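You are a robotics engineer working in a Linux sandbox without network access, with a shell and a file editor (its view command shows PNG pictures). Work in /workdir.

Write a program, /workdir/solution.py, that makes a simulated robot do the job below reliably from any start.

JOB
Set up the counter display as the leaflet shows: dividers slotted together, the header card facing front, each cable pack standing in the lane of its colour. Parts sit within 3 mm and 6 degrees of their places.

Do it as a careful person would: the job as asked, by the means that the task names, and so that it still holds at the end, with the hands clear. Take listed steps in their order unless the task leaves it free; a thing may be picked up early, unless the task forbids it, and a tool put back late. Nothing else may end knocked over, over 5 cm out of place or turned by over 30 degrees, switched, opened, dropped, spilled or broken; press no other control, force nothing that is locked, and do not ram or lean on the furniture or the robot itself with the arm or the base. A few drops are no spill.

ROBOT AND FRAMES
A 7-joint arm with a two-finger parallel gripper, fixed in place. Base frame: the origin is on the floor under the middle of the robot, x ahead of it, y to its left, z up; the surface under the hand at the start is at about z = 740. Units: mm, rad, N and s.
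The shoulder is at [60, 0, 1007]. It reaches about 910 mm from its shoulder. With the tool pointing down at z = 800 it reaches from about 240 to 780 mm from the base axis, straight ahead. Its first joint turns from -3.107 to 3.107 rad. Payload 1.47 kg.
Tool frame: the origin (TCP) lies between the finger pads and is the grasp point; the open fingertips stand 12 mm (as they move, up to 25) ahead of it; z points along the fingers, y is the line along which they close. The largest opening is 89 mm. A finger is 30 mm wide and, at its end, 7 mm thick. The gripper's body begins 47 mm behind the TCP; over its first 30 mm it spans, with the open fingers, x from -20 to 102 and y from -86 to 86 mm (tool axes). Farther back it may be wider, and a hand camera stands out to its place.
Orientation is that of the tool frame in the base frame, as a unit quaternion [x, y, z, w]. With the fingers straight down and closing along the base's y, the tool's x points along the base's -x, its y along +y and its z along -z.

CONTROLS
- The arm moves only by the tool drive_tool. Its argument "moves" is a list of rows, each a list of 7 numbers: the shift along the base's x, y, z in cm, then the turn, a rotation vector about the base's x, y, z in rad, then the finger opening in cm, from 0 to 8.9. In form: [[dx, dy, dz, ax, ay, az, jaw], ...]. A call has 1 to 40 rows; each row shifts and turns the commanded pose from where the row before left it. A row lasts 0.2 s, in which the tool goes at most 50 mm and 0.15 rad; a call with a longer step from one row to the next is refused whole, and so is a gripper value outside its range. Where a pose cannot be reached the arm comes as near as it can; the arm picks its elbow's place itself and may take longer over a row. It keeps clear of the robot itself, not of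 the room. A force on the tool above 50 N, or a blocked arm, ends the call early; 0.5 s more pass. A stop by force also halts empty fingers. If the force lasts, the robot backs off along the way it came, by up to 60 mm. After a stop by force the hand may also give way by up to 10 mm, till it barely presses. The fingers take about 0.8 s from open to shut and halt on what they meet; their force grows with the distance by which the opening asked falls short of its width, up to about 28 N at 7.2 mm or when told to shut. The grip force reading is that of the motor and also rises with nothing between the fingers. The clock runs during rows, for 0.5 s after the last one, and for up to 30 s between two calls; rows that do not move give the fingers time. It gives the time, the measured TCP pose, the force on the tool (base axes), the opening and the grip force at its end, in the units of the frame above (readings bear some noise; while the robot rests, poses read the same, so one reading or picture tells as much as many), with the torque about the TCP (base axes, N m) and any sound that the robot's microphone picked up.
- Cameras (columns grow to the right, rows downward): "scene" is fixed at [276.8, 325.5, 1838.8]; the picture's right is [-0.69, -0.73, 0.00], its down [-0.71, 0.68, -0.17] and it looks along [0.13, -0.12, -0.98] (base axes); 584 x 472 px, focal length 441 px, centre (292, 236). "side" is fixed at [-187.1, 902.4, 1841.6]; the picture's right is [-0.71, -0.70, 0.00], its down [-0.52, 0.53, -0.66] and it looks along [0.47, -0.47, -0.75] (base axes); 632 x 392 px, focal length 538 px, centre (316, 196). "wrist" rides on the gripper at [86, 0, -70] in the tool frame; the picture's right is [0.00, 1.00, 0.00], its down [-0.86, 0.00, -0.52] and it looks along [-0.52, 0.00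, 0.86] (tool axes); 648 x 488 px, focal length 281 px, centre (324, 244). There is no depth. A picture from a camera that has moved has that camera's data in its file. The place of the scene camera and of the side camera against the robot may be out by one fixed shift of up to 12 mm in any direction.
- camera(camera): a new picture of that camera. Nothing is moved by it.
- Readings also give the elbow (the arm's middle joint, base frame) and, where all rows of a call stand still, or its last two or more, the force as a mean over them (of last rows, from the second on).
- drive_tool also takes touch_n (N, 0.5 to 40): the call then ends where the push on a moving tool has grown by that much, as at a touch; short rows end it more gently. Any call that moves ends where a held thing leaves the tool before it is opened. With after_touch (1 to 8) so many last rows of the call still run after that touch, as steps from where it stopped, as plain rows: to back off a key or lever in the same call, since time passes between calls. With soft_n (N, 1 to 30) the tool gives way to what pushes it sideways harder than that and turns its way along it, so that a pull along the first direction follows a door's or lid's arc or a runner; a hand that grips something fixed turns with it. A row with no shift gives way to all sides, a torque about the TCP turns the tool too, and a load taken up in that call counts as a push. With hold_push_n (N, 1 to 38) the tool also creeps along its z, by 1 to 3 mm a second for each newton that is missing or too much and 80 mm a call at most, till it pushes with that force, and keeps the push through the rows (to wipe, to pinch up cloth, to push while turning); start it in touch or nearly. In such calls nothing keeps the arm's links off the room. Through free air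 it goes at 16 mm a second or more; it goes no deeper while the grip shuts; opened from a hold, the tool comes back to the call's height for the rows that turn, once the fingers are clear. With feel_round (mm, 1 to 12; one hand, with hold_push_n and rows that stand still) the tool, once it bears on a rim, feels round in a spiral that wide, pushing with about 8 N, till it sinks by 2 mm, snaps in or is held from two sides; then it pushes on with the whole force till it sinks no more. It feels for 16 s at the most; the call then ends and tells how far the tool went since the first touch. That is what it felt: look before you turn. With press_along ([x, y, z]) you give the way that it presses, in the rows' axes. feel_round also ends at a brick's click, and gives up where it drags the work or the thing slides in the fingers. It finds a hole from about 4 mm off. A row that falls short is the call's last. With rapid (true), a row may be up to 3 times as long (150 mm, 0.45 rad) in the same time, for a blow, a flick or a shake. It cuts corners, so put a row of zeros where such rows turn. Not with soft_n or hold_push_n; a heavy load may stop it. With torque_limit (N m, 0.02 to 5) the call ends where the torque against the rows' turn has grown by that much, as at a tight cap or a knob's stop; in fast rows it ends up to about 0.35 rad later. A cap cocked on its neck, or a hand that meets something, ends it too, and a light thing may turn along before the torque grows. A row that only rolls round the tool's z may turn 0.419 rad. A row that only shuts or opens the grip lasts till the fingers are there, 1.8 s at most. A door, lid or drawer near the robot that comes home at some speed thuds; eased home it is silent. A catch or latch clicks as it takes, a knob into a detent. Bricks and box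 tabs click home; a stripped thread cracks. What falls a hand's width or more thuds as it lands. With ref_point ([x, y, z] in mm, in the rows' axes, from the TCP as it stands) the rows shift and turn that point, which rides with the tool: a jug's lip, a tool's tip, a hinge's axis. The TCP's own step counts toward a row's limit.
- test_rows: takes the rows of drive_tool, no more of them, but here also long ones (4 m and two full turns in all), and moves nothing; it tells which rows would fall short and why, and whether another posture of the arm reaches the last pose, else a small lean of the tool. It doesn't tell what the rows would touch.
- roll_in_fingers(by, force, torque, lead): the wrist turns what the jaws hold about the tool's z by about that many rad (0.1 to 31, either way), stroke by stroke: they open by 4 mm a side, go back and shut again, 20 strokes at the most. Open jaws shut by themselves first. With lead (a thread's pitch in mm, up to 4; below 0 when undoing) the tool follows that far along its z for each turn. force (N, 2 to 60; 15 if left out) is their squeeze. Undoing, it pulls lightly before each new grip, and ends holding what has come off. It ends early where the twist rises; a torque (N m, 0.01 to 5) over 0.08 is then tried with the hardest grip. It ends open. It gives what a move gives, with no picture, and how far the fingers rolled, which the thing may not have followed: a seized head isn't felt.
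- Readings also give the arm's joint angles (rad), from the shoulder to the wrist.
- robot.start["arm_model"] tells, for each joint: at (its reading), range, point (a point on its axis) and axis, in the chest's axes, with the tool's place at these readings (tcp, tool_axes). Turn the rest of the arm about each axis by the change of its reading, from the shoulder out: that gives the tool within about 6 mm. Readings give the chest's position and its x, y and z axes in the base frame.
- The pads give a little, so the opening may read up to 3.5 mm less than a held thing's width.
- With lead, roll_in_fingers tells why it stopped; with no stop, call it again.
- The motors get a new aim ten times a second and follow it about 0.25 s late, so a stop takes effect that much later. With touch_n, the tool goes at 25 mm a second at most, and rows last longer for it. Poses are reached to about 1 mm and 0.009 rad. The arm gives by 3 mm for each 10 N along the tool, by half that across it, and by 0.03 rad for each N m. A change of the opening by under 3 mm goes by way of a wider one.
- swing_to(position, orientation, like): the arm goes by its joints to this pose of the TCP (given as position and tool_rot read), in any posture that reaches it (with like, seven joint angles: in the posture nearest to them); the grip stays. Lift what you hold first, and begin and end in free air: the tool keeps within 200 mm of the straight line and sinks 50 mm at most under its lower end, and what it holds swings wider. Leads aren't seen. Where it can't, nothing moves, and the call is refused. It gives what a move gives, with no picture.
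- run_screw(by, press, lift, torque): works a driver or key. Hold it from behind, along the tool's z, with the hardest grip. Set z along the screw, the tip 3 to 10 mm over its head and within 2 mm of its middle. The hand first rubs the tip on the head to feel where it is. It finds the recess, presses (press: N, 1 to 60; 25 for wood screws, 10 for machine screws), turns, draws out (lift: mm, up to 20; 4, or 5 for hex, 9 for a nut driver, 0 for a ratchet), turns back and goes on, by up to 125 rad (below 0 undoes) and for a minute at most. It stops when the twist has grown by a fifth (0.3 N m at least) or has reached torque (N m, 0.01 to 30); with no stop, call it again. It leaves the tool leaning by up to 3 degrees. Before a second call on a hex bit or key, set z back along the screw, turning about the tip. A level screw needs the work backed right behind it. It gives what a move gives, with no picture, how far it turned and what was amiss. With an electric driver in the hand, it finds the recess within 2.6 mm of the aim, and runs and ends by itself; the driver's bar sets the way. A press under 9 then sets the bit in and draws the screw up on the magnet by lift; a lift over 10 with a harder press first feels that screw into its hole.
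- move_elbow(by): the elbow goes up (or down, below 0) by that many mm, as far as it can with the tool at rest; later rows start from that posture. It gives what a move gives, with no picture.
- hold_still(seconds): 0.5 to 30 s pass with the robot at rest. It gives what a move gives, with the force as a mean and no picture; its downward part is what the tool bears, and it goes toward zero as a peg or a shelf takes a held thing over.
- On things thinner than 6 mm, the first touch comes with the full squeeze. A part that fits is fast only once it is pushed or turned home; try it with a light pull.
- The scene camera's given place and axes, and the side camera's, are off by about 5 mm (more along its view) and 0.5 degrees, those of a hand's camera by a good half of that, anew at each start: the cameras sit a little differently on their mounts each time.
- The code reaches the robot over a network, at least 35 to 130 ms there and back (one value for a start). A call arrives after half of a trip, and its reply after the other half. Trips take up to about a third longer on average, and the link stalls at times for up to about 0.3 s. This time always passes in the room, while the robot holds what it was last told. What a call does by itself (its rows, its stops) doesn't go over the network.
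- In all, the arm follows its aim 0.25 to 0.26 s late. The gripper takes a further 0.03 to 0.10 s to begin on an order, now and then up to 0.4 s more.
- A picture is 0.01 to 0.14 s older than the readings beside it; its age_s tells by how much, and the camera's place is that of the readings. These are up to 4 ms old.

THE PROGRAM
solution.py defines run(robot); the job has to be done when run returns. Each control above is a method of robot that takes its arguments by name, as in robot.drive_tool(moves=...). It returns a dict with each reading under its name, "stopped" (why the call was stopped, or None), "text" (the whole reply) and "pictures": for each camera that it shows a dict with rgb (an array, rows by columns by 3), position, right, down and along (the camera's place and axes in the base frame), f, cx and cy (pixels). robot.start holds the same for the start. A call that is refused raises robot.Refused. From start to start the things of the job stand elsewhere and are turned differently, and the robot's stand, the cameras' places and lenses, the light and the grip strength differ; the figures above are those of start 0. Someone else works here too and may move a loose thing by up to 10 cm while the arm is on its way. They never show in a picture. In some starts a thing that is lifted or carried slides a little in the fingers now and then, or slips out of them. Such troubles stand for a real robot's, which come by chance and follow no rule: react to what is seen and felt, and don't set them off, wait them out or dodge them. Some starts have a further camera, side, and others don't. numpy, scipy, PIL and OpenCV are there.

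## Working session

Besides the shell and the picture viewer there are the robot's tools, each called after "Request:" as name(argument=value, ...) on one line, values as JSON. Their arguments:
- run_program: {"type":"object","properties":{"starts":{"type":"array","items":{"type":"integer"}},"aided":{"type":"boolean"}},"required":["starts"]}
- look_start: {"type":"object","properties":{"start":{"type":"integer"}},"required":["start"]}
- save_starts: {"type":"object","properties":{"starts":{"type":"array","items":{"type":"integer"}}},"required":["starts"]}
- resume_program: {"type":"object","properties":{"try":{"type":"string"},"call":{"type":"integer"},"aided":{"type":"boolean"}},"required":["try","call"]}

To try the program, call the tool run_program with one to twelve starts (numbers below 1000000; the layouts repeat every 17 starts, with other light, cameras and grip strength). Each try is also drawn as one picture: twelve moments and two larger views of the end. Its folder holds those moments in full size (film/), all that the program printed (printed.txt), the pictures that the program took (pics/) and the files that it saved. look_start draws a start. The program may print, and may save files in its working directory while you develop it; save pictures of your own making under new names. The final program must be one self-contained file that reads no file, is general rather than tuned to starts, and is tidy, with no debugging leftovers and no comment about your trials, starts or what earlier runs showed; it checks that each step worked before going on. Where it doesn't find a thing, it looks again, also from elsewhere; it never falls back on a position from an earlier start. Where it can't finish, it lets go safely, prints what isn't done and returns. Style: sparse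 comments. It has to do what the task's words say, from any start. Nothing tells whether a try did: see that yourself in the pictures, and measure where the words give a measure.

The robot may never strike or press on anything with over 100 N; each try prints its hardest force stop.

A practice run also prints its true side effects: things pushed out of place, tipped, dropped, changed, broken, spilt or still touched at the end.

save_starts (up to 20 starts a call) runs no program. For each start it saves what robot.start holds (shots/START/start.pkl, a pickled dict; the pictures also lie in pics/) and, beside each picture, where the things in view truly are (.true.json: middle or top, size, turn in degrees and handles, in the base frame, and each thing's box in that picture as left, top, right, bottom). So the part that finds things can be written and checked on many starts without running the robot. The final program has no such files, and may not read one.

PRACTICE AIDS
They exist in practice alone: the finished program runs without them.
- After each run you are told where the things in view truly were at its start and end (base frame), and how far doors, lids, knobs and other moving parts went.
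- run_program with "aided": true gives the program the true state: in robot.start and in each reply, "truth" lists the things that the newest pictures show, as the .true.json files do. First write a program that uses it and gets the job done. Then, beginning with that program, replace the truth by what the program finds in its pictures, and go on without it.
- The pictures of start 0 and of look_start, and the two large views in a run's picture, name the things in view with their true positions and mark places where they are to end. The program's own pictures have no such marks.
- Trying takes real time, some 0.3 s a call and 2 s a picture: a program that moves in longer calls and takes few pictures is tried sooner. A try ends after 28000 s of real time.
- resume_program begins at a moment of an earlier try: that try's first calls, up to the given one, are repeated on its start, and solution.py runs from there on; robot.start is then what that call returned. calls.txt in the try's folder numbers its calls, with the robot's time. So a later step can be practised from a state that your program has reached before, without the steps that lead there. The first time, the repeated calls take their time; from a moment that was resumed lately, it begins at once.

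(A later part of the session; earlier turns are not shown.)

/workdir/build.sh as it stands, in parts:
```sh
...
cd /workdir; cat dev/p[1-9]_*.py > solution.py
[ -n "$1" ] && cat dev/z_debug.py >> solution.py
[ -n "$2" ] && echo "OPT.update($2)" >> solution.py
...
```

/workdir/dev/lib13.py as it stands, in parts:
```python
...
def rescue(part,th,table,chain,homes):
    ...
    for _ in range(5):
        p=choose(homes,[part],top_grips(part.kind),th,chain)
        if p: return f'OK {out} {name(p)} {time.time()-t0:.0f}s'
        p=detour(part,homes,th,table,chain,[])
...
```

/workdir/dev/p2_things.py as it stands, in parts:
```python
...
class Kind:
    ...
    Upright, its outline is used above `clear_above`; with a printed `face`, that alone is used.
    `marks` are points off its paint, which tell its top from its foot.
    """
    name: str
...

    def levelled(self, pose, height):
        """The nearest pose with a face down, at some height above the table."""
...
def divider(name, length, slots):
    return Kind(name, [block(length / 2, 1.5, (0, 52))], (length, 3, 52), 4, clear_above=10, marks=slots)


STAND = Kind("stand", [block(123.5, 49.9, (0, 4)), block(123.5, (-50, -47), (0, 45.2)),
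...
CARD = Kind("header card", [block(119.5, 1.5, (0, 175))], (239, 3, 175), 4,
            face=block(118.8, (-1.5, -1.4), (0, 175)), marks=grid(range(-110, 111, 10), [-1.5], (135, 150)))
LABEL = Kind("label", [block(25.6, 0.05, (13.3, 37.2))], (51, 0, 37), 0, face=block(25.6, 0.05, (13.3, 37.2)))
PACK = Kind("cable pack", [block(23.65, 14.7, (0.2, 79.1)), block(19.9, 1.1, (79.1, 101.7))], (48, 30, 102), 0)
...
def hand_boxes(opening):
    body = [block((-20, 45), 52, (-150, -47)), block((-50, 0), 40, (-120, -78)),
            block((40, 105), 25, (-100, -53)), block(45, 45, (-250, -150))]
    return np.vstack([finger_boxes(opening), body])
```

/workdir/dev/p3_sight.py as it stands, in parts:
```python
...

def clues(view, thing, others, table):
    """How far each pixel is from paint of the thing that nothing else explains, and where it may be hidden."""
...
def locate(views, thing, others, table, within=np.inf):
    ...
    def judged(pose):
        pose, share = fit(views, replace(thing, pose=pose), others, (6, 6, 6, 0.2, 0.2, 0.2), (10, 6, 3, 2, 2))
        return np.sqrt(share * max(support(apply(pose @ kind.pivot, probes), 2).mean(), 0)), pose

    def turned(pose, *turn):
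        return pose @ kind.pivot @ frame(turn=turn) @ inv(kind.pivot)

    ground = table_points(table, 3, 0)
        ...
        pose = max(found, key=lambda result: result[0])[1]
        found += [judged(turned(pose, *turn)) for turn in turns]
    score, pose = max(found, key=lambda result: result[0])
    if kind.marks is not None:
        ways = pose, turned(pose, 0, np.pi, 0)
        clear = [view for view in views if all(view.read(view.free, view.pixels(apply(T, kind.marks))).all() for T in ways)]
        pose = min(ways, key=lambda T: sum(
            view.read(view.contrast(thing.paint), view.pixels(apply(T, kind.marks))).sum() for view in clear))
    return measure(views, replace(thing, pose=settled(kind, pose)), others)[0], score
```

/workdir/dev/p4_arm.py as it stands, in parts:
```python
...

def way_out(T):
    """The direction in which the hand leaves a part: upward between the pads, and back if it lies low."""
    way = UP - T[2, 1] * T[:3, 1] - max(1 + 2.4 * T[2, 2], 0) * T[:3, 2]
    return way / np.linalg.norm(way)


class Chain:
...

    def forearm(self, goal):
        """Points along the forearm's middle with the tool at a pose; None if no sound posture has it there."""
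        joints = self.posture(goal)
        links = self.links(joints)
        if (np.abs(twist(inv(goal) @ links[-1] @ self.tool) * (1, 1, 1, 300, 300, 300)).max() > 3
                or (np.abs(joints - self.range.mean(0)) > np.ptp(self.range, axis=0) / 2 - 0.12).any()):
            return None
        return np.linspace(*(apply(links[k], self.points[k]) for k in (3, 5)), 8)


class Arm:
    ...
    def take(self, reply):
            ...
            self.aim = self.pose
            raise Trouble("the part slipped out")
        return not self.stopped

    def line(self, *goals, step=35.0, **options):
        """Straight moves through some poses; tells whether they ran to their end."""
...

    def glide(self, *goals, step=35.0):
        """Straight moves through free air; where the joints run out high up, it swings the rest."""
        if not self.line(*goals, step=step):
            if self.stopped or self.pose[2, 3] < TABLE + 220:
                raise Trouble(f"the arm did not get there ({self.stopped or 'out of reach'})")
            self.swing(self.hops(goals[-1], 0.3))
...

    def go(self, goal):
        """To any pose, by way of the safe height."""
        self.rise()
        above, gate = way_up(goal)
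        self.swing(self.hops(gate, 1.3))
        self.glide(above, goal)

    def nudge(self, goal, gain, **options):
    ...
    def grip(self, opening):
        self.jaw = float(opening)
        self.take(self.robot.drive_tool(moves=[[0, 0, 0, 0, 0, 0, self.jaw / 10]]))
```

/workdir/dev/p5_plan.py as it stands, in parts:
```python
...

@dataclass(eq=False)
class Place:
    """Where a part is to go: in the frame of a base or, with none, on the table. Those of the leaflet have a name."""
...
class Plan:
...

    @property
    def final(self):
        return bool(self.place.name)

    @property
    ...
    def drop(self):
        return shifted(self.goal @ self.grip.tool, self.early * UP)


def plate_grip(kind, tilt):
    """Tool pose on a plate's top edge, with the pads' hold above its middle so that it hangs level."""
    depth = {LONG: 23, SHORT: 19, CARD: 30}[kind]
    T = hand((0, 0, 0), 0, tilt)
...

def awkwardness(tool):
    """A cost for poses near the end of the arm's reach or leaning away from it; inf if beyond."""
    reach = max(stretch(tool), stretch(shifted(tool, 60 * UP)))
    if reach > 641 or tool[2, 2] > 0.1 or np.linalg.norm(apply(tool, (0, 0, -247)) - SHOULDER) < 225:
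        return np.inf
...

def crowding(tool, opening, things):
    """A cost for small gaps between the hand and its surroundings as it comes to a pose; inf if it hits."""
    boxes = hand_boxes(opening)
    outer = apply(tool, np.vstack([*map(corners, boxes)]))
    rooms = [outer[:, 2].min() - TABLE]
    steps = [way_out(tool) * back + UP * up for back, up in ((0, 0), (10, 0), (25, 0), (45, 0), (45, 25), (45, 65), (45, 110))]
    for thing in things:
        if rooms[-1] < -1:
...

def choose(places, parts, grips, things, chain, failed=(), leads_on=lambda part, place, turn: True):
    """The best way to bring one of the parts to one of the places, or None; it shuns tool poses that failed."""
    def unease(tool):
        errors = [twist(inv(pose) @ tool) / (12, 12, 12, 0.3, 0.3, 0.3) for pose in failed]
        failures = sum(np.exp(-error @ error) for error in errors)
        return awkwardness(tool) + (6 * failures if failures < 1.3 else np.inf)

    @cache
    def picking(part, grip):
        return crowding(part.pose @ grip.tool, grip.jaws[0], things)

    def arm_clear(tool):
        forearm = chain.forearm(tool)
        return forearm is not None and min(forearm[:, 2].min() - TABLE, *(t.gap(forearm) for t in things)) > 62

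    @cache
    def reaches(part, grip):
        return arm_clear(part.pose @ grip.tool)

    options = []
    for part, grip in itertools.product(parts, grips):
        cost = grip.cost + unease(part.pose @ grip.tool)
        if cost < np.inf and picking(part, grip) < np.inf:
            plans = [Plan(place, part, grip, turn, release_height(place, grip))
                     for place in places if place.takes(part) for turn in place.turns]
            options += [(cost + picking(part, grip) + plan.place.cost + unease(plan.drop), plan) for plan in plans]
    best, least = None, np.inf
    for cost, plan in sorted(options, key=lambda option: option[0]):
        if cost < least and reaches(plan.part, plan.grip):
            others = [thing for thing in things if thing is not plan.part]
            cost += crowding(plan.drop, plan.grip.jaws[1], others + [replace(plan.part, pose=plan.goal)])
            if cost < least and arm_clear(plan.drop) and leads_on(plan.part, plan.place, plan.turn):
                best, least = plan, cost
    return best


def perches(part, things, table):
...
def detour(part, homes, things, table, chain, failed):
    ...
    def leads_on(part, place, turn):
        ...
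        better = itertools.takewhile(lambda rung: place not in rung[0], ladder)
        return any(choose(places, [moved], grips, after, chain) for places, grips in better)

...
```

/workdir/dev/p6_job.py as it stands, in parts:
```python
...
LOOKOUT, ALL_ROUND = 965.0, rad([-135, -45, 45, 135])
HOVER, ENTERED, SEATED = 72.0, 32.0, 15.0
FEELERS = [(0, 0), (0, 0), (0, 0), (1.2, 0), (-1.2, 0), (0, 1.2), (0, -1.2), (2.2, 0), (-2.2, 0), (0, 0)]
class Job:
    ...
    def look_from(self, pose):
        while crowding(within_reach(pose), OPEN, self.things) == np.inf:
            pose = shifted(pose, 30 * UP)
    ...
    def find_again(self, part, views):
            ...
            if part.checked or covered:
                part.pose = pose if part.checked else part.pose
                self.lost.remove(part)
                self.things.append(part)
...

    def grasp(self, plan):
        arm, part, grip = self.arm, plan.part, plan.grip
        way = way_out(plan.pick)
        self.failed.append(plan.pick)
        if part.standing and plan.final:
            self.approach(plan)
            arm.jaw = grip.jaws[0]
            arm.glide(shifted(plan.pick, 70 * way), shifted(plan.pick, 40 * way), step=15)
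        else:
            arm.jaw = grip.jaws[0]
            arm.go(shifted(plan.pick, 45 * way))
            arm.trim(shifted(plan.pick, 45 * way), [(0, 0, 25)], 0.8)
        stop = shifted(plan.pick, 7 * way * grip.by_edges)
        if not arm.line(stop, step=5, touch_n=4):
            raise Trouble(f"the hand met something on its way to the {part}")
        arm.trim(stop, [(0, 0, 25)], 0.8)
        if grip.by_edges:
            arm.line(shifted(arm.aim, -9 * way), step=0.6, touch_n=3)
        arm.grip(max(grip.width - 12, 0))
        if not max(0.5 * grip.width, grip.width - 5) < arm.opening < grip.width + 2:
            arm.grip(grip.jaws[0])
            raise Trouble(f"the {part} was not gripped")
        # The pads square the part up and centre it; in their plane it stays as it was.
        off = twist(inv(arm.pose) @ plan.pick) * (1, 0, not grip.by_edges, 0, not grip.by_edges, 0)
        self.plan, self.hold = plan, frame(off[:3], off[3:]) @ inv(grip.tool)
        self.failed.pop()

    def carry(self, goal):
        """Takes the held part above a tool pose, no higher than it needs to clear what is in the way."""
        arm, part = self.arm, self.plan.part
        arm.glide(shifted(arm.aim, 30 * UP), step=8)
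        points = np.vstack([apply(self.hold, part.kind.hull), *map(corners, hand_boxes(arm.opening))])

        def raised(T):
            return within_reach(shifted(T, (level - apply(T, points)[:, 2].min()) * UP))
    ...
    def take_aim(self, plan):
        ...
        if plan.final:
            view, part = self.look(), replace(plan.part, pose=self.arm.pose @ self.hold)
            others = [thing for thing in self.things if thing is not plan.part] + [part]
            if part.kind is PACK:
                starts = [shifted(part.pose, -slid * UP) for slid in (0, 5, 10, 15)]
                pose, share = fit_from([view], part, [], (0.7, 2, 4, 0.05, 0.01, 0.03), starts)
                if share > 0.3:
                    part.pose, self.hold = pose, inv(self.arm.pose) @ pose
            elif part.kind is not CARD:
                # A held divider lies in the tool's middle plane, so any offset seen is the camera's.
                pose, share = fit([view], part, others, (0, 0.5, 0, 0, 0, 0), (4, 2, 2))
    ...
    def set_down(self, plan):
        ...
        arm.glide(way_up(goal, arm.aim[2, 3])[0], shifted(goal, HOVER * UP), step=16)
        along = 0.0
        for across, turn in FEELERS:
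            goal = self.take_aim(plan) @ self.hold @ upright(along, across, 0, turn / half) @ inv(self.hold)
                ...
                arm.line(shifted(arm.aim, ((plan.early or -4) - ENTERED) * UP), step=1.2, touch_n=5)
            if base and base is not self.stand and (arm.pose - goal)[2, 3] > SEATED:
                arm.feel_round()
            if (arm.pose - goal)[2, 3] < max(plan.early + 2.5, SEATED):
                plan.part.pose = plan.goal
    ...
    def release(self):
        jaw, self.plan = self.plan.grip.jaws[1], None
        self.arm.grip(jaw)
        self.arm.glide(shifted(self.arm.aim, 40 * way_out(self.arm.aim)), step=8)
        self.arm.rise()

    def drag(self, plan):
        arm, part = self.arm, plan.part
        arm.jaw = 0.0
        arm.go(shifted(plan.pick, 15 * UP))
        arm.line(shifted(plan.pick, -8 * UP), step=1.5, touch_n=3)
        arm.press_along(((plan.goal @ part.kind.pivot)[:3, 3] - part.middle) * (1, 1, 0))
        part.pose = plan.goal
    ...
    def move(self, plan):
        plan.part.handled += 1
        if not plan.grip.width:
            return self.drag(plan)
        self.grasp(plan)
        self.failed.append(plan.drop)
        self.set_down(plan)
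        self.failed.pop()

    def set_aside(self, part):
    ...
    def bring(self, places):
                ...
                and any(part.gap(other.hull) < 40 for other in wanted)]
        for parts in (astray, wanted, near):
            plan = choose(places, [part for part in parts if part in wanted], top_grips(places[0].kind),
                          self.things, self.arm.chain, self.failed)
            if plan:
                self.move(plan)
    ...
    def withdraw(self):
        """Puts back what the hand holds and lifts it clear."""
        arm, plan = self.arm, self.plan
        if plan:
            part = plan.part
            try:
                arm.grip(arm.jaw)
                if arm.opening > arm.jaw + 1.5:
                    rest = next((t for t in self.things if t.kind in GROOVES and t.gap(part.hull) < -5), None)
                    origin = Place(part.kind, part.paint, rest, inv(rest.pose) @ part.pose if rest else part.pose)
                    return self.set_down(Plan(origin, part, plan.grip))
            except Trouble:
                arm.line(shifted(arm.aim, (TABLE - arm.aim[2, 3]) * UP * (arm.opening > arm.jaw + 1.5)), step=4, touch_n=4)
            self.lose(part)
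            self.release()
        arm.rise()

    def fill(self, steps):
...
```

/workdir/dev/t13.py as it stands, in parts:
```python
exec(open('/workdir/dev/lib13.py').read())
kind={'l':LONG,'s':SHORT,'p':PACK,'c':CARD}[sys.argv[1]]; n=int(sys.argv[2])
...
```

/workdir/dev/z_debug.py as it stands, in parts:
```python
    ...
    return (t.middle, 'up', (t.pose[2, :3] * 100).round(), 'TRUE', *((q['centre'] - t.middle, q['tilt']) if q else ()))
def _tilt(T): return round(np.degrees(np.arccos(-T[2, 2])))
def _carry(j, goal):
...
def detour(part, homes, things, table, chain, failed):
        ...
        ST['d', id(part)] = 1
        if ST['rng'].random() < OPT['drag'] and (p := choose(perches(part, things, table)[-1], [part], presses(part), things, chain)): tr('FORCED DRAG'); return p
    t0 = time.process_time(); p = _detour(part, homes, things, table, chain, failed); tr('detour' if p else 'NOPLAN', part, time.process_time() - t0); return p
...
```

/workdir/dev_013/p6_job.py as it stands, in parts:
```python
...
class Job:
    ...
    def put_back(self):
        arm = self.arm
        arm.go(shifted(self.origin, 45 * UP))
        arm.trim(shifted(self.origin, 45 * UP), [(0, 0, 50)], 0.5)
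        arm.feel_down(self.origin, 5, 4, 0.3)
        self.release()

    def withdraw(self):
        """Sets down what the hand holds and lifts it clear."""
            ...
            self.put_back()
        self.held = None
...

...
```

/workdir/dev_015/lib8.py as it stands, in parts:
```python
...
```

View /tmp/a.png

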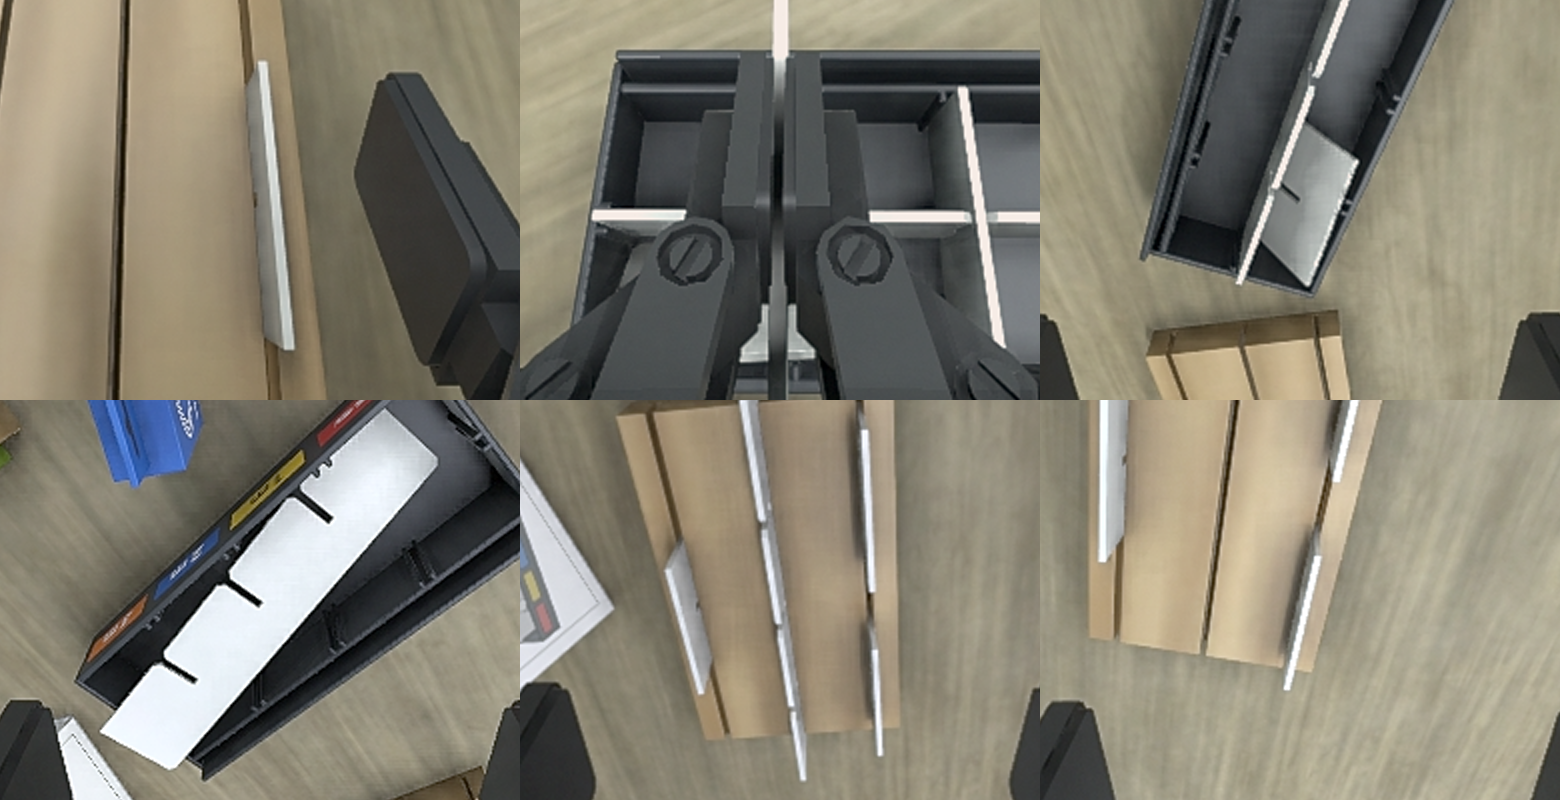

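```bash
cd /workdir && python dev/calls.py 016_start69 390 392 120 | cut -c1-260; python - <<'EOF'
exec(open('/workdir/dev/ed.py').read())
sub('p2_things.py',
('''    `marks` are points off its paint, which tell its top from its foot.
''','''    `marks` tell its top from its foot: a set of points off its paint, then two sets on it.
'''),
('''    return Kind(name, [block(length / 2, 1.5, (0, 52))], (length, 3, 52), 4, clear_above=10, marks=slots)
''','''    return Kind(name, [block(length / 2, 1.5, (0, 52))], (length, 3, 52), 4,
                clear_above=10, marks=slots + grid((0, -5, 5), [0], [0])[:, None])
'''),
('''            face=block(118.8, (-1.5, -1.4), (0, 175)), marks=grid(range(-110, 111, 10), [-1.5], (135, 150)))''',
'''            face=block(118.8, (-1.5, -1.4), (0, 175)),
            marks=grid(range(-110, 111, 10), [-1.5], (135, 150)) + grid([0], [0], (0, -110, -120))[:, None])'''),
('''    body = [block((-20, 45), 52, (-150, -47)), block((-50, 0), 40, (-120, -78)),
            block((40, 105), 25, (-100, -53)), block(45, 45, (-250, -150))]
''','''    """The fingers, and the hand's body with some room to spare."""
    body = [block((-24, 48), 54, (-150, -44)), block((-56, 0), 44, (-124, -73)),
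            block((40, 109), 29, (-104, -49)), block(48, 48, (-250, -150))]
'''),
('''    @property
    def standing(self):
        return self.pose[2, 2] > np.cos(rad(4))
''','''    @property
    def standing(self):
        return stands(self.pose)
'''),
('''@dataclass(eq=False)
class Thing:''','''def stands(pose):
    return pose[2, 2] > np.cos(rad(4))


@dataclass(eq=False)
class Thing:'''),
('''    def levelled(self, pose, height):''','''    def turned(self, pose, *turn):
        return pose @ self.pivot @ frame(turn=turn) @ inv(self.pivot)

    def levelled(self, pose, height):'''))
sub('p3_sight.py',
('''def clues(view''','''def righted(views, thing):
    """Of a thing's pose and that upside down, the one whose marks show better; in doubt, the more upright."""
    def dips(view, pose):
        uv = view.pixels(apply(pose, kind.marks + grid((-1.2, 0, 1.2), [0], [0])[:, None, None]))
        level = view.read(view.contrast(thing.paint), uv)
        shown = view.read(view.free, uv).all(1) & view.read(view.mask(thing.paint), uv[:, 1:]).all(1)
        return ((level[:, 1:].min(1) - level[:, 0]) * shown).mean(1).max()

    kind = thing.kind
    if kind.marks is None:
        return thing.pose
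    return max(thing.pose, kind.turned(thing.pose, 0, np.pi, 0),
               key=lambda pose: np.mean([dips(view, pose) for view in views]) + 2 * pose[2, 2])


def clues(view'''),
('''        return np.sqrt(share * max(support(apply(pose @ kind.pivot, probes), 2).mean(), 0)), pose

    def turned(pose, *turn):
        return pose @ kind.pivot @ frame(turn=turn) @ inv(kind.pivot)
''','''        score = np.sqrt(share * max(support(apply(pose @ kind.pivot, probes), 2).mean(), 0))
        return score * (1 if settled(kind, pose) is pose else 1.1), pose
'''),
("judged(turned(pose, *turn))","judged(kind.turned(pose, *turn))"),
('''    if kind.marks is not None:
        ways = pose, turned(pose, 0, np.pi, 0)
        clear = [view for view in views if all(view.read(view.free, view.pixels(apply(T, kind.marks))).all() for T in ways)]
        pose = min(ways, key=lambda T: sum(
            view.read(view.contrast(thing.paint), view.pixels(apply(T, kind.marks))).sum() for view in clear))
    return measure(views, replace(thing, pose=settled(kind, pose)), others)[0], score
''','''    pose = measure(views, replace(thing, pose=settled(kind, pose)), others)[0]
    return righted(views, replace(thing, pose=pose)), score
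'''))
sub('p4_arm.py',
('''def way_out(T):
    """The direction in which the hand leaves a part: upward between the pads, and back if it lies low."""
    way = UP - T[2, 1] * T[:3, 1] - max(1 + 2.4 * T[2, 2], 0) * T[:3, 2]
    return way / np.linalg.norm(way)
''','''def way_out(T, pose):
    """The shift that takes the hand off a part: mainly upward if that stands, else straight back."""
    way = UP - T[2, 1] * T[:3, 1] - max(1 + 2.4 * T[2, 2], 0) * T[:3, 2]
    return 45 * way / np.linalg.norm(way) if stands(pose) else -65 * T[:3, 2]
'''),
('''    def forearm(self, goal):
        """Points along the forearm's middle with the tool at a pose; None if no sound posture has it there."""
        joints = self.posture(goal)
        links = self.links(joints)
        if (np.abs(twist(inv(goal) @ links[-1] @ self.tool) * (1, 1, 1, 300, 300, 300)).max() > 3
                or (np.abs(joints - self.range.mean(0)) > np.ptp(self.range, axis=0) / 2 - 0.12).any()):
            return None
        return np.linspace(*(apply(links[k], self.points[k]) for k in (3, 5)), 8)
''','''    def forearm(self, joints):
        links = self.links(joints)
        return np.linspace(*(apply(links[k], self.points[k]) for k in (3, 5)), 8)

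    def strain(self, goal, things):
        """A cost for a twisted arm on the way down to a pose; inf if it cannot get there or would hit something."""
        low, high = (self.posture(pose) for pose in (goal, way_up(goal)[1]))
        forearm = self.forearm(low)
        if (np.abs(twist(inv(goal) @ self.forward(low)) * (1, 1, 1, 300, 300, 300)).max() > 3
                or (np.abs(low - self.range.mean(0)) > np.ptp(self.range, axis=0) / 2 - 0.12).any()
                or min(forearm[:, 2].min() - TABLE, *(thing.gap(forearm) for thing in things)) < 62):
            return np.inf
        return 10 * max(abs(low[2]) - 0.5, abs(high[2]) - 0.5, 0) + 6 * max(np.abs(high - low).max() - 1.2, 0)
'''),
('''    def glide(self, *goals, step=35.0):
        """Straight moves through free air; where the joints run out high up, it swings the rest."""
        if not self.line(*goals, step=step):
            if self.stopped or self.pose[2, 3] < TABLE + 220:
''','''    def glide(self, *goals, **options):
        """Straight moves through free air; where the joints run out high up, it swings the rest."""
        if not self.line(*goals, **options):
            if self.stopped or min(self.pose[2, 3], goals[-1][2, 3]) < TABLE + 200:
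'''),
('''    def go(self, goal):
        """To any pose, by way of the safe height."""
        self.rise()
        above, gate = way_up(goal)
        self.swing(self.hops(gate, 1.3))
        self.glide(above, goal)
''','''    def go(self, goal, step=16.0, **options):
        """To any pose, by way of the safe height."""
        self.rise()
        above, gate = way_up(goal)
        self.swing(self.hops(gate, 1.3))
        self.glide(above, goal, step=step, **options)
'''),
("def line(self, *goals, step=35.0, **options):","def line(self, *goals, step=25.0, **options):"))
sub('p5_plan.py',
('''        return shifted(self.goal @ self.grip.tool, self.early * UP)
''','''        return shifted(self.goal @ self.grip.tool, self.early * UP)

    @property
    def way_in(self):
        return way_out(self.pick, self.part.pose)
'''),
('''def awkwardness(tool):
    """A cost for poses near the end of the arm's reach or leaning away from it; inf if beyond."""
    reach = max(stretch(tool), stretch(shifted(tool, 60 * UP)))
''','''def awkwardness(tool, way):
    """A cost for poses near the end of the arm's reach or leaning away from it; inf if beyond."""
    reach = max(stretch(shifted(tool, shift)) for shift in (0, way, 60 * UP))
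'''),
('''def crowding(tool, opening, things):
    """A cost for small gaps between the hand and its surroundings as it comes to a pose; inf if it hits."""
''','''def crowding(tool, way, opening, things):
    """A cost for small gaps between the hand and its surroundings on its way from a pose; inf if it hits."""
'''),
('''    steps = [way_out(tool) * back + UP * up for back, up in ((0, 0), (10, 0), (25, 0), (45, 0), (45, 25), (45, 65), (45, 110))]
''','''    steps = [way * share for share in (0, 0.25, 0.55)] + [way + up * UP for up in (0, 25, 60, 100, 150)]
'''),
('''def choose(places, parts, grips, things, chain, failed=(), leads_on=lambda part, place, turn: True):
''','''def choose(places, parts, grips, things, chain, failed, suits=lambda part, place, turn: True):
'''),
('''    def unease(tool):
''','''    def unease(tool, pose):
'''),
("return awkwardness(tool) + (6","return awkwardness(tool, way_out(tool, pose)) + (6"),
('''    @cache
    def picking(part, grip):
        return crowding(part.pose @ grip.tool, grip.jaws[0], things)

    def arm_clear(tool):
        forearm = chain.forearm(tool)
        return forearm is not None and min(forearm[:, 2].min() - TABLE, *(t.gap(forearm) for t in things)) > 62

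    @cache
    def reaches(part, grip):
        return arm_clear(part.pose @ grip.tool)

    options = []
    for part, grip in itertools.product(parts, grips):
        cost = grip.cost + unease(part.pose @ grip.tool)
        if cost < np.inf and picking(part, grip) < np.inf:
            plans = [Plan(place, part, grip, turn, release_height(place, grip))
                     for place in places if place.takes(part) for turn in place.turns]
            options += [(cost + picking(part, grip) + plan.place.cost + unease(plan.drop), plan) for plan in plans]
    best, least = None, np.inf
    for cost, plan in sorted(options, key=lambda option: option[0]):
        if cost < least and reaches(plan.part, plan.grip):
            others = [thing for thing in things if thing is not plan.part]
            cost += crowding(plan.drop, plan.grip.jaws[1], others + [replace(plan.part, pose=plan.goal)])
            if cost < least and arm_clear(plan.drop) and leads_on(plan.part, plan.place, plan.turn):
                best, least = plan, cost
    return best
''','''    picks = []
    for part, grip in itertools.product(parts, grips):
        tool = part.pose @ grip.tool
        cost = grip.cost + unease(tool, part.pose)
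        if cost < np.inf:
            picks.append((cost + crowding(tool, way_out(tool, part.pose), grip.jaws[0], things), part, grip))
    best, least = None, np.inf
    for first, part, grip in sorted(picks, key=lambda pick: pick[0]):
        if first >= least:
            break
        others, strain = [thing for thing in things if thing is not part], None
        plans = [Plan(place, part, grip, turn, release_height(place, grip))
                 for place in places if place.takes(part) and first + place.cost < least for turn in place.turns]
        costs = [first + plan.place.cost + unease(plan.drop, plan.goal) for plan in plans]
        for cost, plan in sorted(zip(costs, plans), key=lambda option: option[0]):
            if cost + (strain or 0) < least:
                cost += crowding(plan.drop, way_out(plan.drop, plan.goal), grip.jaws[1],
                                 others + [replace(part, pose=plan.goal)])
            if cost + (strain or 0) < least:
                strain = chain.strain(plan.pick, things) if strain is None else strain
                cost += strain + chain.strain(plan.drop, others)
                if cost < least and suits(part, plan.place, plan.turn):
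                    best, least = plan, cost
    return best
'''),
("return any(choose(places, [moved], grips, after, chain) for","return any(choose(places, [moved], grips, after, chain, failed) for"))
sub('p6_job.py',
("HOVER, ENTERED, SEATED = 72.0, 32.0, 15.0","HOVER, ENTERED = 72.0, 32.0"),
("while crowding(within_reach(pose), OPEN, self.things) == np.inf:","while crowding(within_reach(pose), UP, OPEN, self.things) == np.inf:"),
('''        arm, part, grip = self.arm, plan.part, plan.grip
        way = way_out(plan.pick)
        self.failed.append(plan.pick)
        if part.standing and plan.final:
            self.approach(plan)
            arm.jaw = grip.jaws[0]
            arm.glide(shifted(plan.pick, 70 * way), shifted(plan.pick, 40 * way), step=15)
        else:
            arm.jaw = grip.jaws[0]
            arm.go(shifted(plan.pick, 45 * way))
            arm.trim(shifted(plan.pick, 45 * way), [(0, 0, 25)], 0.8)
        stop = shifted(plan.pick, 7 * way * grip.by_edges)
        if not arm.line(stop, step=5, touch_n=4):
            raise Trouble(f"the hand met something on its way to the {part}")
        arm.trim(stop, [(0, 0, 25)], 0.8)
        if grip.by_edges:
            arm.line(shifted(arm.aim, -9 * way), step=0.6, touch_n=3)
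        arm.grip(max(grip.width - 12, 0))
        if not max(0.5 * grip.width, grip.width - 5) < arm.opening < grip.width + 2:
            arm.grip(grip.jaws[0])
            raise Trouble(f"the {part} was not gripped")
        # The pads square the part up and centre it; in their plane it stays as it was.
        off = twist(inv(arm.pose) @ plan.pick) * (1, 0, not grip.by_edges, 0, not grip.by_edges, 0)
        self.plan, self.hold = plan, frame(off[:3], off[3:]) @ inv(grip.tool)
        self.failed.pop()
''','''        arm, part, grip = self.arm, plan.part, plan.grip
        if part.standing and plan.final:
            self.approach(plan)
            arm.jaw = grip.jaws[0]
            arm.glide(shifted(plan.pick, 1.6 * plan.way_in), shifted(plan.pick, plan.way_in), step=12)
        else:
            self.reach(plan)
        stop = plan.pick @ frame((0, 0, -7 * grip.by_edges))
        if went := arm.line(stop, step=5, touch_n=4):
            arm.trim(stop, [(0, 0, 25)], 0.8)
            if grip.by_edges:
                arm.line(arm.aim @ frame((0, 0, 12)), step=0.6, touch_n=3)
            arm.grip(max(grip.width - 12, 0))
        if not (went and max(0.5 * grip.width, grip.width - 5) < arm.opening < grip.width + 2):
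            arm.grip(grip.jaws[0])
            arm.line(shifted(plan.pick, plan.way_in), step=5, touch_n=8)
            raise Trouble(f"the {part} was not gripped" if went else f"the hand met something near the {part}")
        # The pads square the part up and centre it; in their plane it stays as it was.
        off = twist(inv(arm.pose) @ plan.pick) * (1, 0, 1, 0, 1, 0)
        self.plan, self.hold = plan, frame(off[:3], off[3:]) @ inv(grip.tool)

    def see_hold(self, view, slack, slides):
        """Measures how the held part sits in the fingers, where it may have slid down by one of some lengths."""
        part = replace(self.plan.part, pose=self.arm.pose @ self.hold)
        pose, share = fit_from([view], part, [], slack, [shifted(part.pose, -slide * UP) for slide in slides])
        if share > 0.3:
            self.hold = inv(self.arm.pose) @ pose
'''),
('''    def grasp(self, plan):
''','''    def reach(self, plan):
        """Feels its way down to where the hand begins its way in to a part."""
        self.arm.jaw = plan.grip.jaws[0]
        self.arm.go(shifted(plan.pick, plan.way_in), step=5, touch_n=6)
        self.arm.trim(shifted(plan.pick, plan.way_in), [(0, 0, 25)], 0.8)

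    def grasp(self, plan):
'''),
('''        arm.glide(shifted(arm.aim, 30 * UP), step=8)
        points''','''        arm.glide(shifted(arm.aim, 30 * UP), step=8)
        if self.plan.grip.by_edges:
            self.see_hold(self.look(), (2, 3, 0.5, 0.005, 0.005, 0.04), (0, -3, 3))
        points'''),
('''            view, part = self.look(), replace(plan.part, pose=self.arm.pose @ self.hold)
            others = [thing for thing in self.things if thing is not plan.part] + [part]
            if part.kind is PACK:
                starts = [shifted(part.pose, -slid * UP) for slid in (0, 5, 10, 15)]
                pose, share = fit_from([view], part, [], (0.7, 2, 4, 0.05, 0.01, 0.03), starts)
                if share > 0.3:
                    part.pose, self.hold = pose, inv(self.arm.pose) @ pose
            elif part.kind is not CARD:
''','''            view = self.look()
            if plan.part.kind is PACK:
                self.see_hold(view, (0.7, 2, 4, 0.05, 0.01, 0.03), (0, 5, 10, 15))
            part = replace(plan.part, pose=self.arm.pose @ self.hold)
            others = [thing for thing in self.things if thing is not plan.part] + [part]
            if part.kind in (LONG, SHORT):
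'''),
('''        along = 0.0
''','''        # It counts as down when it is lower than anything that it can catch on; it may have slid in the fingers.
        down = max(plan.early + 2.5, 15 if kind is SHORT or (base and base.kind is RACK) else 28)
        along = 0.0
'''),
("(arm.pose - goal)[2, 3] > SEATED:","(arm.pose - goal)[2, 3] > down:"),
("< max(plan.early + 2.5, SEATED):","< down:"),
('''        jaw, self.plan = self.plan.grip.jaws[1], None
        self.arm.grip(jaw)
        self.arm.glide(shifted(self.arm.aim, 40 * way_out(self.arm.aim)), step=8)
        self.arm.rise()
''','''        arm, jaw, self.plan = self.arm, self.plan.grip.jaws[1], None
        arm.grip(jaw)
        arm.glide(shifted(arm.aim, way_out(arm.aim, arm.aim @ self.hold)), step=8)
        arm.rise()
'''),
('''        arm.jaw = 0.0
        arm.go(shifted(plan.pick, 15 * UP))
        arm.line(shifted(plan.pick, -8 * UP), step=1.5, touch_n=3)
''','''        self.reach(plan)
        arm.line(shifted(plan.pick, 8 * UP), step=5, touch_n=3)
        arm.line(shifted(arm.aim, -16 * UP), step=1.5, touch_n=3)
'''),
('''        plan.part.handled += 1
        if not plan.grip.width:
            return self.drag(plan)
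        self.grasp(plan)
        self.failed.append(plan.drop)
        self.set_down(plan)
        self.failed.pop()
''','''        """Carries out a plan; the tool pose of a stage that fails is kept in mind."""
        plan.part.handled += 1
        stages = [(self.grasp, plan.pick), (self.set_down, plan.drop)] if plan.grip.width else [(self.drag, plan.pick)]
        for stage, tool in stages:
            self.failed.append(tool)
            try:
                stage(plan)
            except Slip:
                self.failed.pop()
                raise
            self.failed.pop()
'''),
('''        for parts in (astray, wanted, near):
            plan = choose(places, [part for part in parts if part in wanted], top_grips(places[0].kind),
                          self.things, self.arm.chain, self.failed)
''','''
        def unblocked(part, place, turn):
            column = np.vstack([apply(shifted(place.pose(), up * UP), part.kind.hull) for up in range(0, 60, 6)])
            return all(other.gap(column) > 0 for other in astray if other is not part)

        for parts in (astray, wanted, near):
            plan = choose(places, [part for part in parts if part in wanted], top_grips(places[0].kind),
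                          self.things, self.arm.chain, self.failed, unblocked)
'''),
('''            part.pose = pose
            if share < 0.25 or not place.holds(part):''','''            part.pose = righted(views, replace(part, pose=pose))
            if share < 0.25 or not place.holds(part):'''),
('''        arm, plan = self.arm, self.plan
        if plan:
            part = plan.part
            try:
                arm.grip(arm.jaw)
                if arm.opening > arm.jaw + 1.5:
                    rest = next((t for t in self.things if t.kind in GROOVES and t.gap(part.hull) < -5), None)
                    origin = Place(part.kind, part.paint, rest, inv(rest.pose) @ part.pose if rest else part.pose)
                    return self.set_down(Plan(origin, part, plan.grip))
            except Trouble:
                arm.line(shifted(arm.aim, (TABLE - arm.aim[2, 3]) * UP * (arm.opening > arm.jaw + 1.5)), step=4, touch_n=4)
            self.lose(part)
            self.release()
        arm.rise()
''','''        arm = self.arm
        with suppress(Trouble):
            if self.plan and arm.holding():
                part = self.plan.part
                rest = next((t for t in self.things if t.kind in GROOVES and t.gap(part.hull) < -5), None)
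                origin = Place(part.kind, part.paint, rest, inv(rest.pose) @ part.pose if rest else part.pose)
                self.set_down(Plan(origin, part, self.plan.grip))
        with suppress(Trouble):
            if self.plan and arm.holding():
                arm.line(shifted(arm.aim, (TABLE - arm.aim[2, 3]) * UP), step=4, touch_n=4)
        if self.plan:
            self.lose(self.plan.part)
            self.release()
        arm.rise()
'''))
sub('p4_arm.py',('raise Trouble("the part slipped out")','raise Slip("the part slipped out")'),
('''        self.take(self.robot.drive_tool(moves=[[0, 0, 0, 0, 0, 0, self.jaw / 10]]))
''','''        self.take(self.robot.drive_tool(moves=[[0, 0, 0, 0, 0, 0, self.jaw / 10]]))

    def holding(self):
        self.grip(self.jaw)
        return self.opening > self.jaw + 1.5
'''))
sub('p1_base.py',('''    """A step did not go as planned."""
''','''    """A step did not go as planned."""


class Slip(Trouble):
    """A part has left the fingers."""
'''))
sub('z_debug.py',("np.arccos(-T[2, 2])","np.arccos(np.clip(-T[2, 2], -1, 1))"),("presses(part), things, chain))","presses(part), things, chain, failed))"))
sub('lib8.py',("np.arccos(-T[2,2])","np.arccos(np.clip(-T[2,2],-1,1))"))
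sub('lib13.py',("th,chain)\n","th,chain,[])\n"))
EOF
cat > dev/t14.py <<'EOF'
"""marks test on recorded LOCATE results"""
exec(open('/workdir/dev/replay.py').read())
import re
for d in sys.argv[1:]:
    SN=replay(d); ks=sorted(SN); L=[l.split() for l in open(f'/workdir/runs/{d}/trace.txt')]
    for l in L:
        if l[1] in('LOCATE','INSPECT') and ('divider' in l or 'card' in l):
            c=int(l[0]); nxt=[k for k in ks if k>c]
            if not nxt: continue
            n=4 if l[1]=='LOCATE' else 2; V=[state(SN[k])[0] for k in [k for k in ks if k<=c][-n:]]; th=state(SN[nxt[0]])[1]
            if l[1]=='LOCATE':
                if any(m[1]=='LOCATE' and 0<int(m[0])-c<20 for m in L): continue
                at=np.array(re.search(r'\[(.*?)\]',' '.join(l))[1].split(),float); T=[t for t in th if t.kind.marks is not None and np.linalg.norm(t.middle-at)<2]
            else: T=[t for t in th if t.kind.name==l[2]+' '+l[3] and np.linalg.norm(t.middle-th[0].middle)<100][:1]
            for t in T:
                def dips(view,pose):
                    uv = view.pixels(apply(pose, t.kind.marks + grid((-1.2, 0, 1.2), [0], [0])[:, None, None])); level = view.read(view.contrast(t.paint), uv)
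                    shown = view.read(view.free, uv).all(1) & view.read(view.mask(t.paint), uv[:, 1:]).all(1)
                    return ((level[:, 1:].min(1) - level[:, 0]) * shown).mean(1).max()
                print(f"{d[-2:]}:{c}{l[1][0]}{t.kind.name[0]} {t.pose[2,2]:.1f} {np.mean([dips(v,t.pose) for v in V]):.0f}/{np.mean([dips(v,t.kind.turned(t.pose,0,np.pi,0)) for v in V]):.0f}",end=' | ')
EOF
python dev/t14.py 016_start{68,69,70,71,72,74,79,80} 015_start{56,58,64}
```

```text
390 drive 2 [0. 0. 0.] 0.0 t 570.1 [507.7, 410.0, 811.7] z [ 0.02  0.17 -0.98] w 3.4 F [7.6, -2.9, 4.6] q [ 0.6  0.6  0.2  1.8  0.1  0.7 -0.9]  
391 drive 1 [0. 0. 0.] 1.0 t 572.3 [508.0, 410.1, 811.7] z [ 0.02  0.17 -0.98] w 9.8 F [0.2, 0.2, -0.6] q [ 0.6  0.6  0.2  1.8  0.1  0.7 -0.9]  
392 drive 5 [-0.6  0.  40. ] 1.0 t 573.8 [500.6, 412.9, 847.0] z [ 0.    0.17 -0.99] w 9.8 F [-0.2, 0.6, -0.8] q [ 0.6  0.5  0.2  1.8  0.1  0.8 -0.9]  Traceback (most recent call last):
  File "/workdir/dev/t14.py", line 12, in <module>
    if any(m[1]=='LOCATE' and 0<int(m[0])-c<20 for m in L): continue
       ~~~^^^^^^^^^^^^^^^^^^^^^^^^^^^^^^^^^^^^^^^^^^^^^^^^
  File "/workdir/dev/t14.py", line 12, in <genexpr>
    if any(m[1]=='LOCATE' and 0<int(m[0])-c<20 for m in L): continue
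           ~^^^
IndexError: list index out of range
```

```bash
cd /workdir && ls && cat build.sh && wc -l dev/p*.py
```

```text
build.sh
dev
dev_013
dev_015
mont.py
pics
runs
shots
solution.py
start0
#!/bin/sh
# build.sh [d [drops-dict]]
cd /workdir; cat dev/p[1-9]_*.py > solution.py
[ -n "$1" ] && cat dev/z_debug.py >> solution.py
[ -n "$2" ] && echo "OPT.update($2)" >> solution.py
python -c "import ast;ast.parse(open('solution.py').read())"; wc -l solution.py
  129 dev/p1_base.py
  142 dev/p2_things.py
  458 dev/p3_sight.py
  203 dev/p4_arm.py
  283 dev/p5_plan.py
  416 dev/p6_job.py
 1631 total
```

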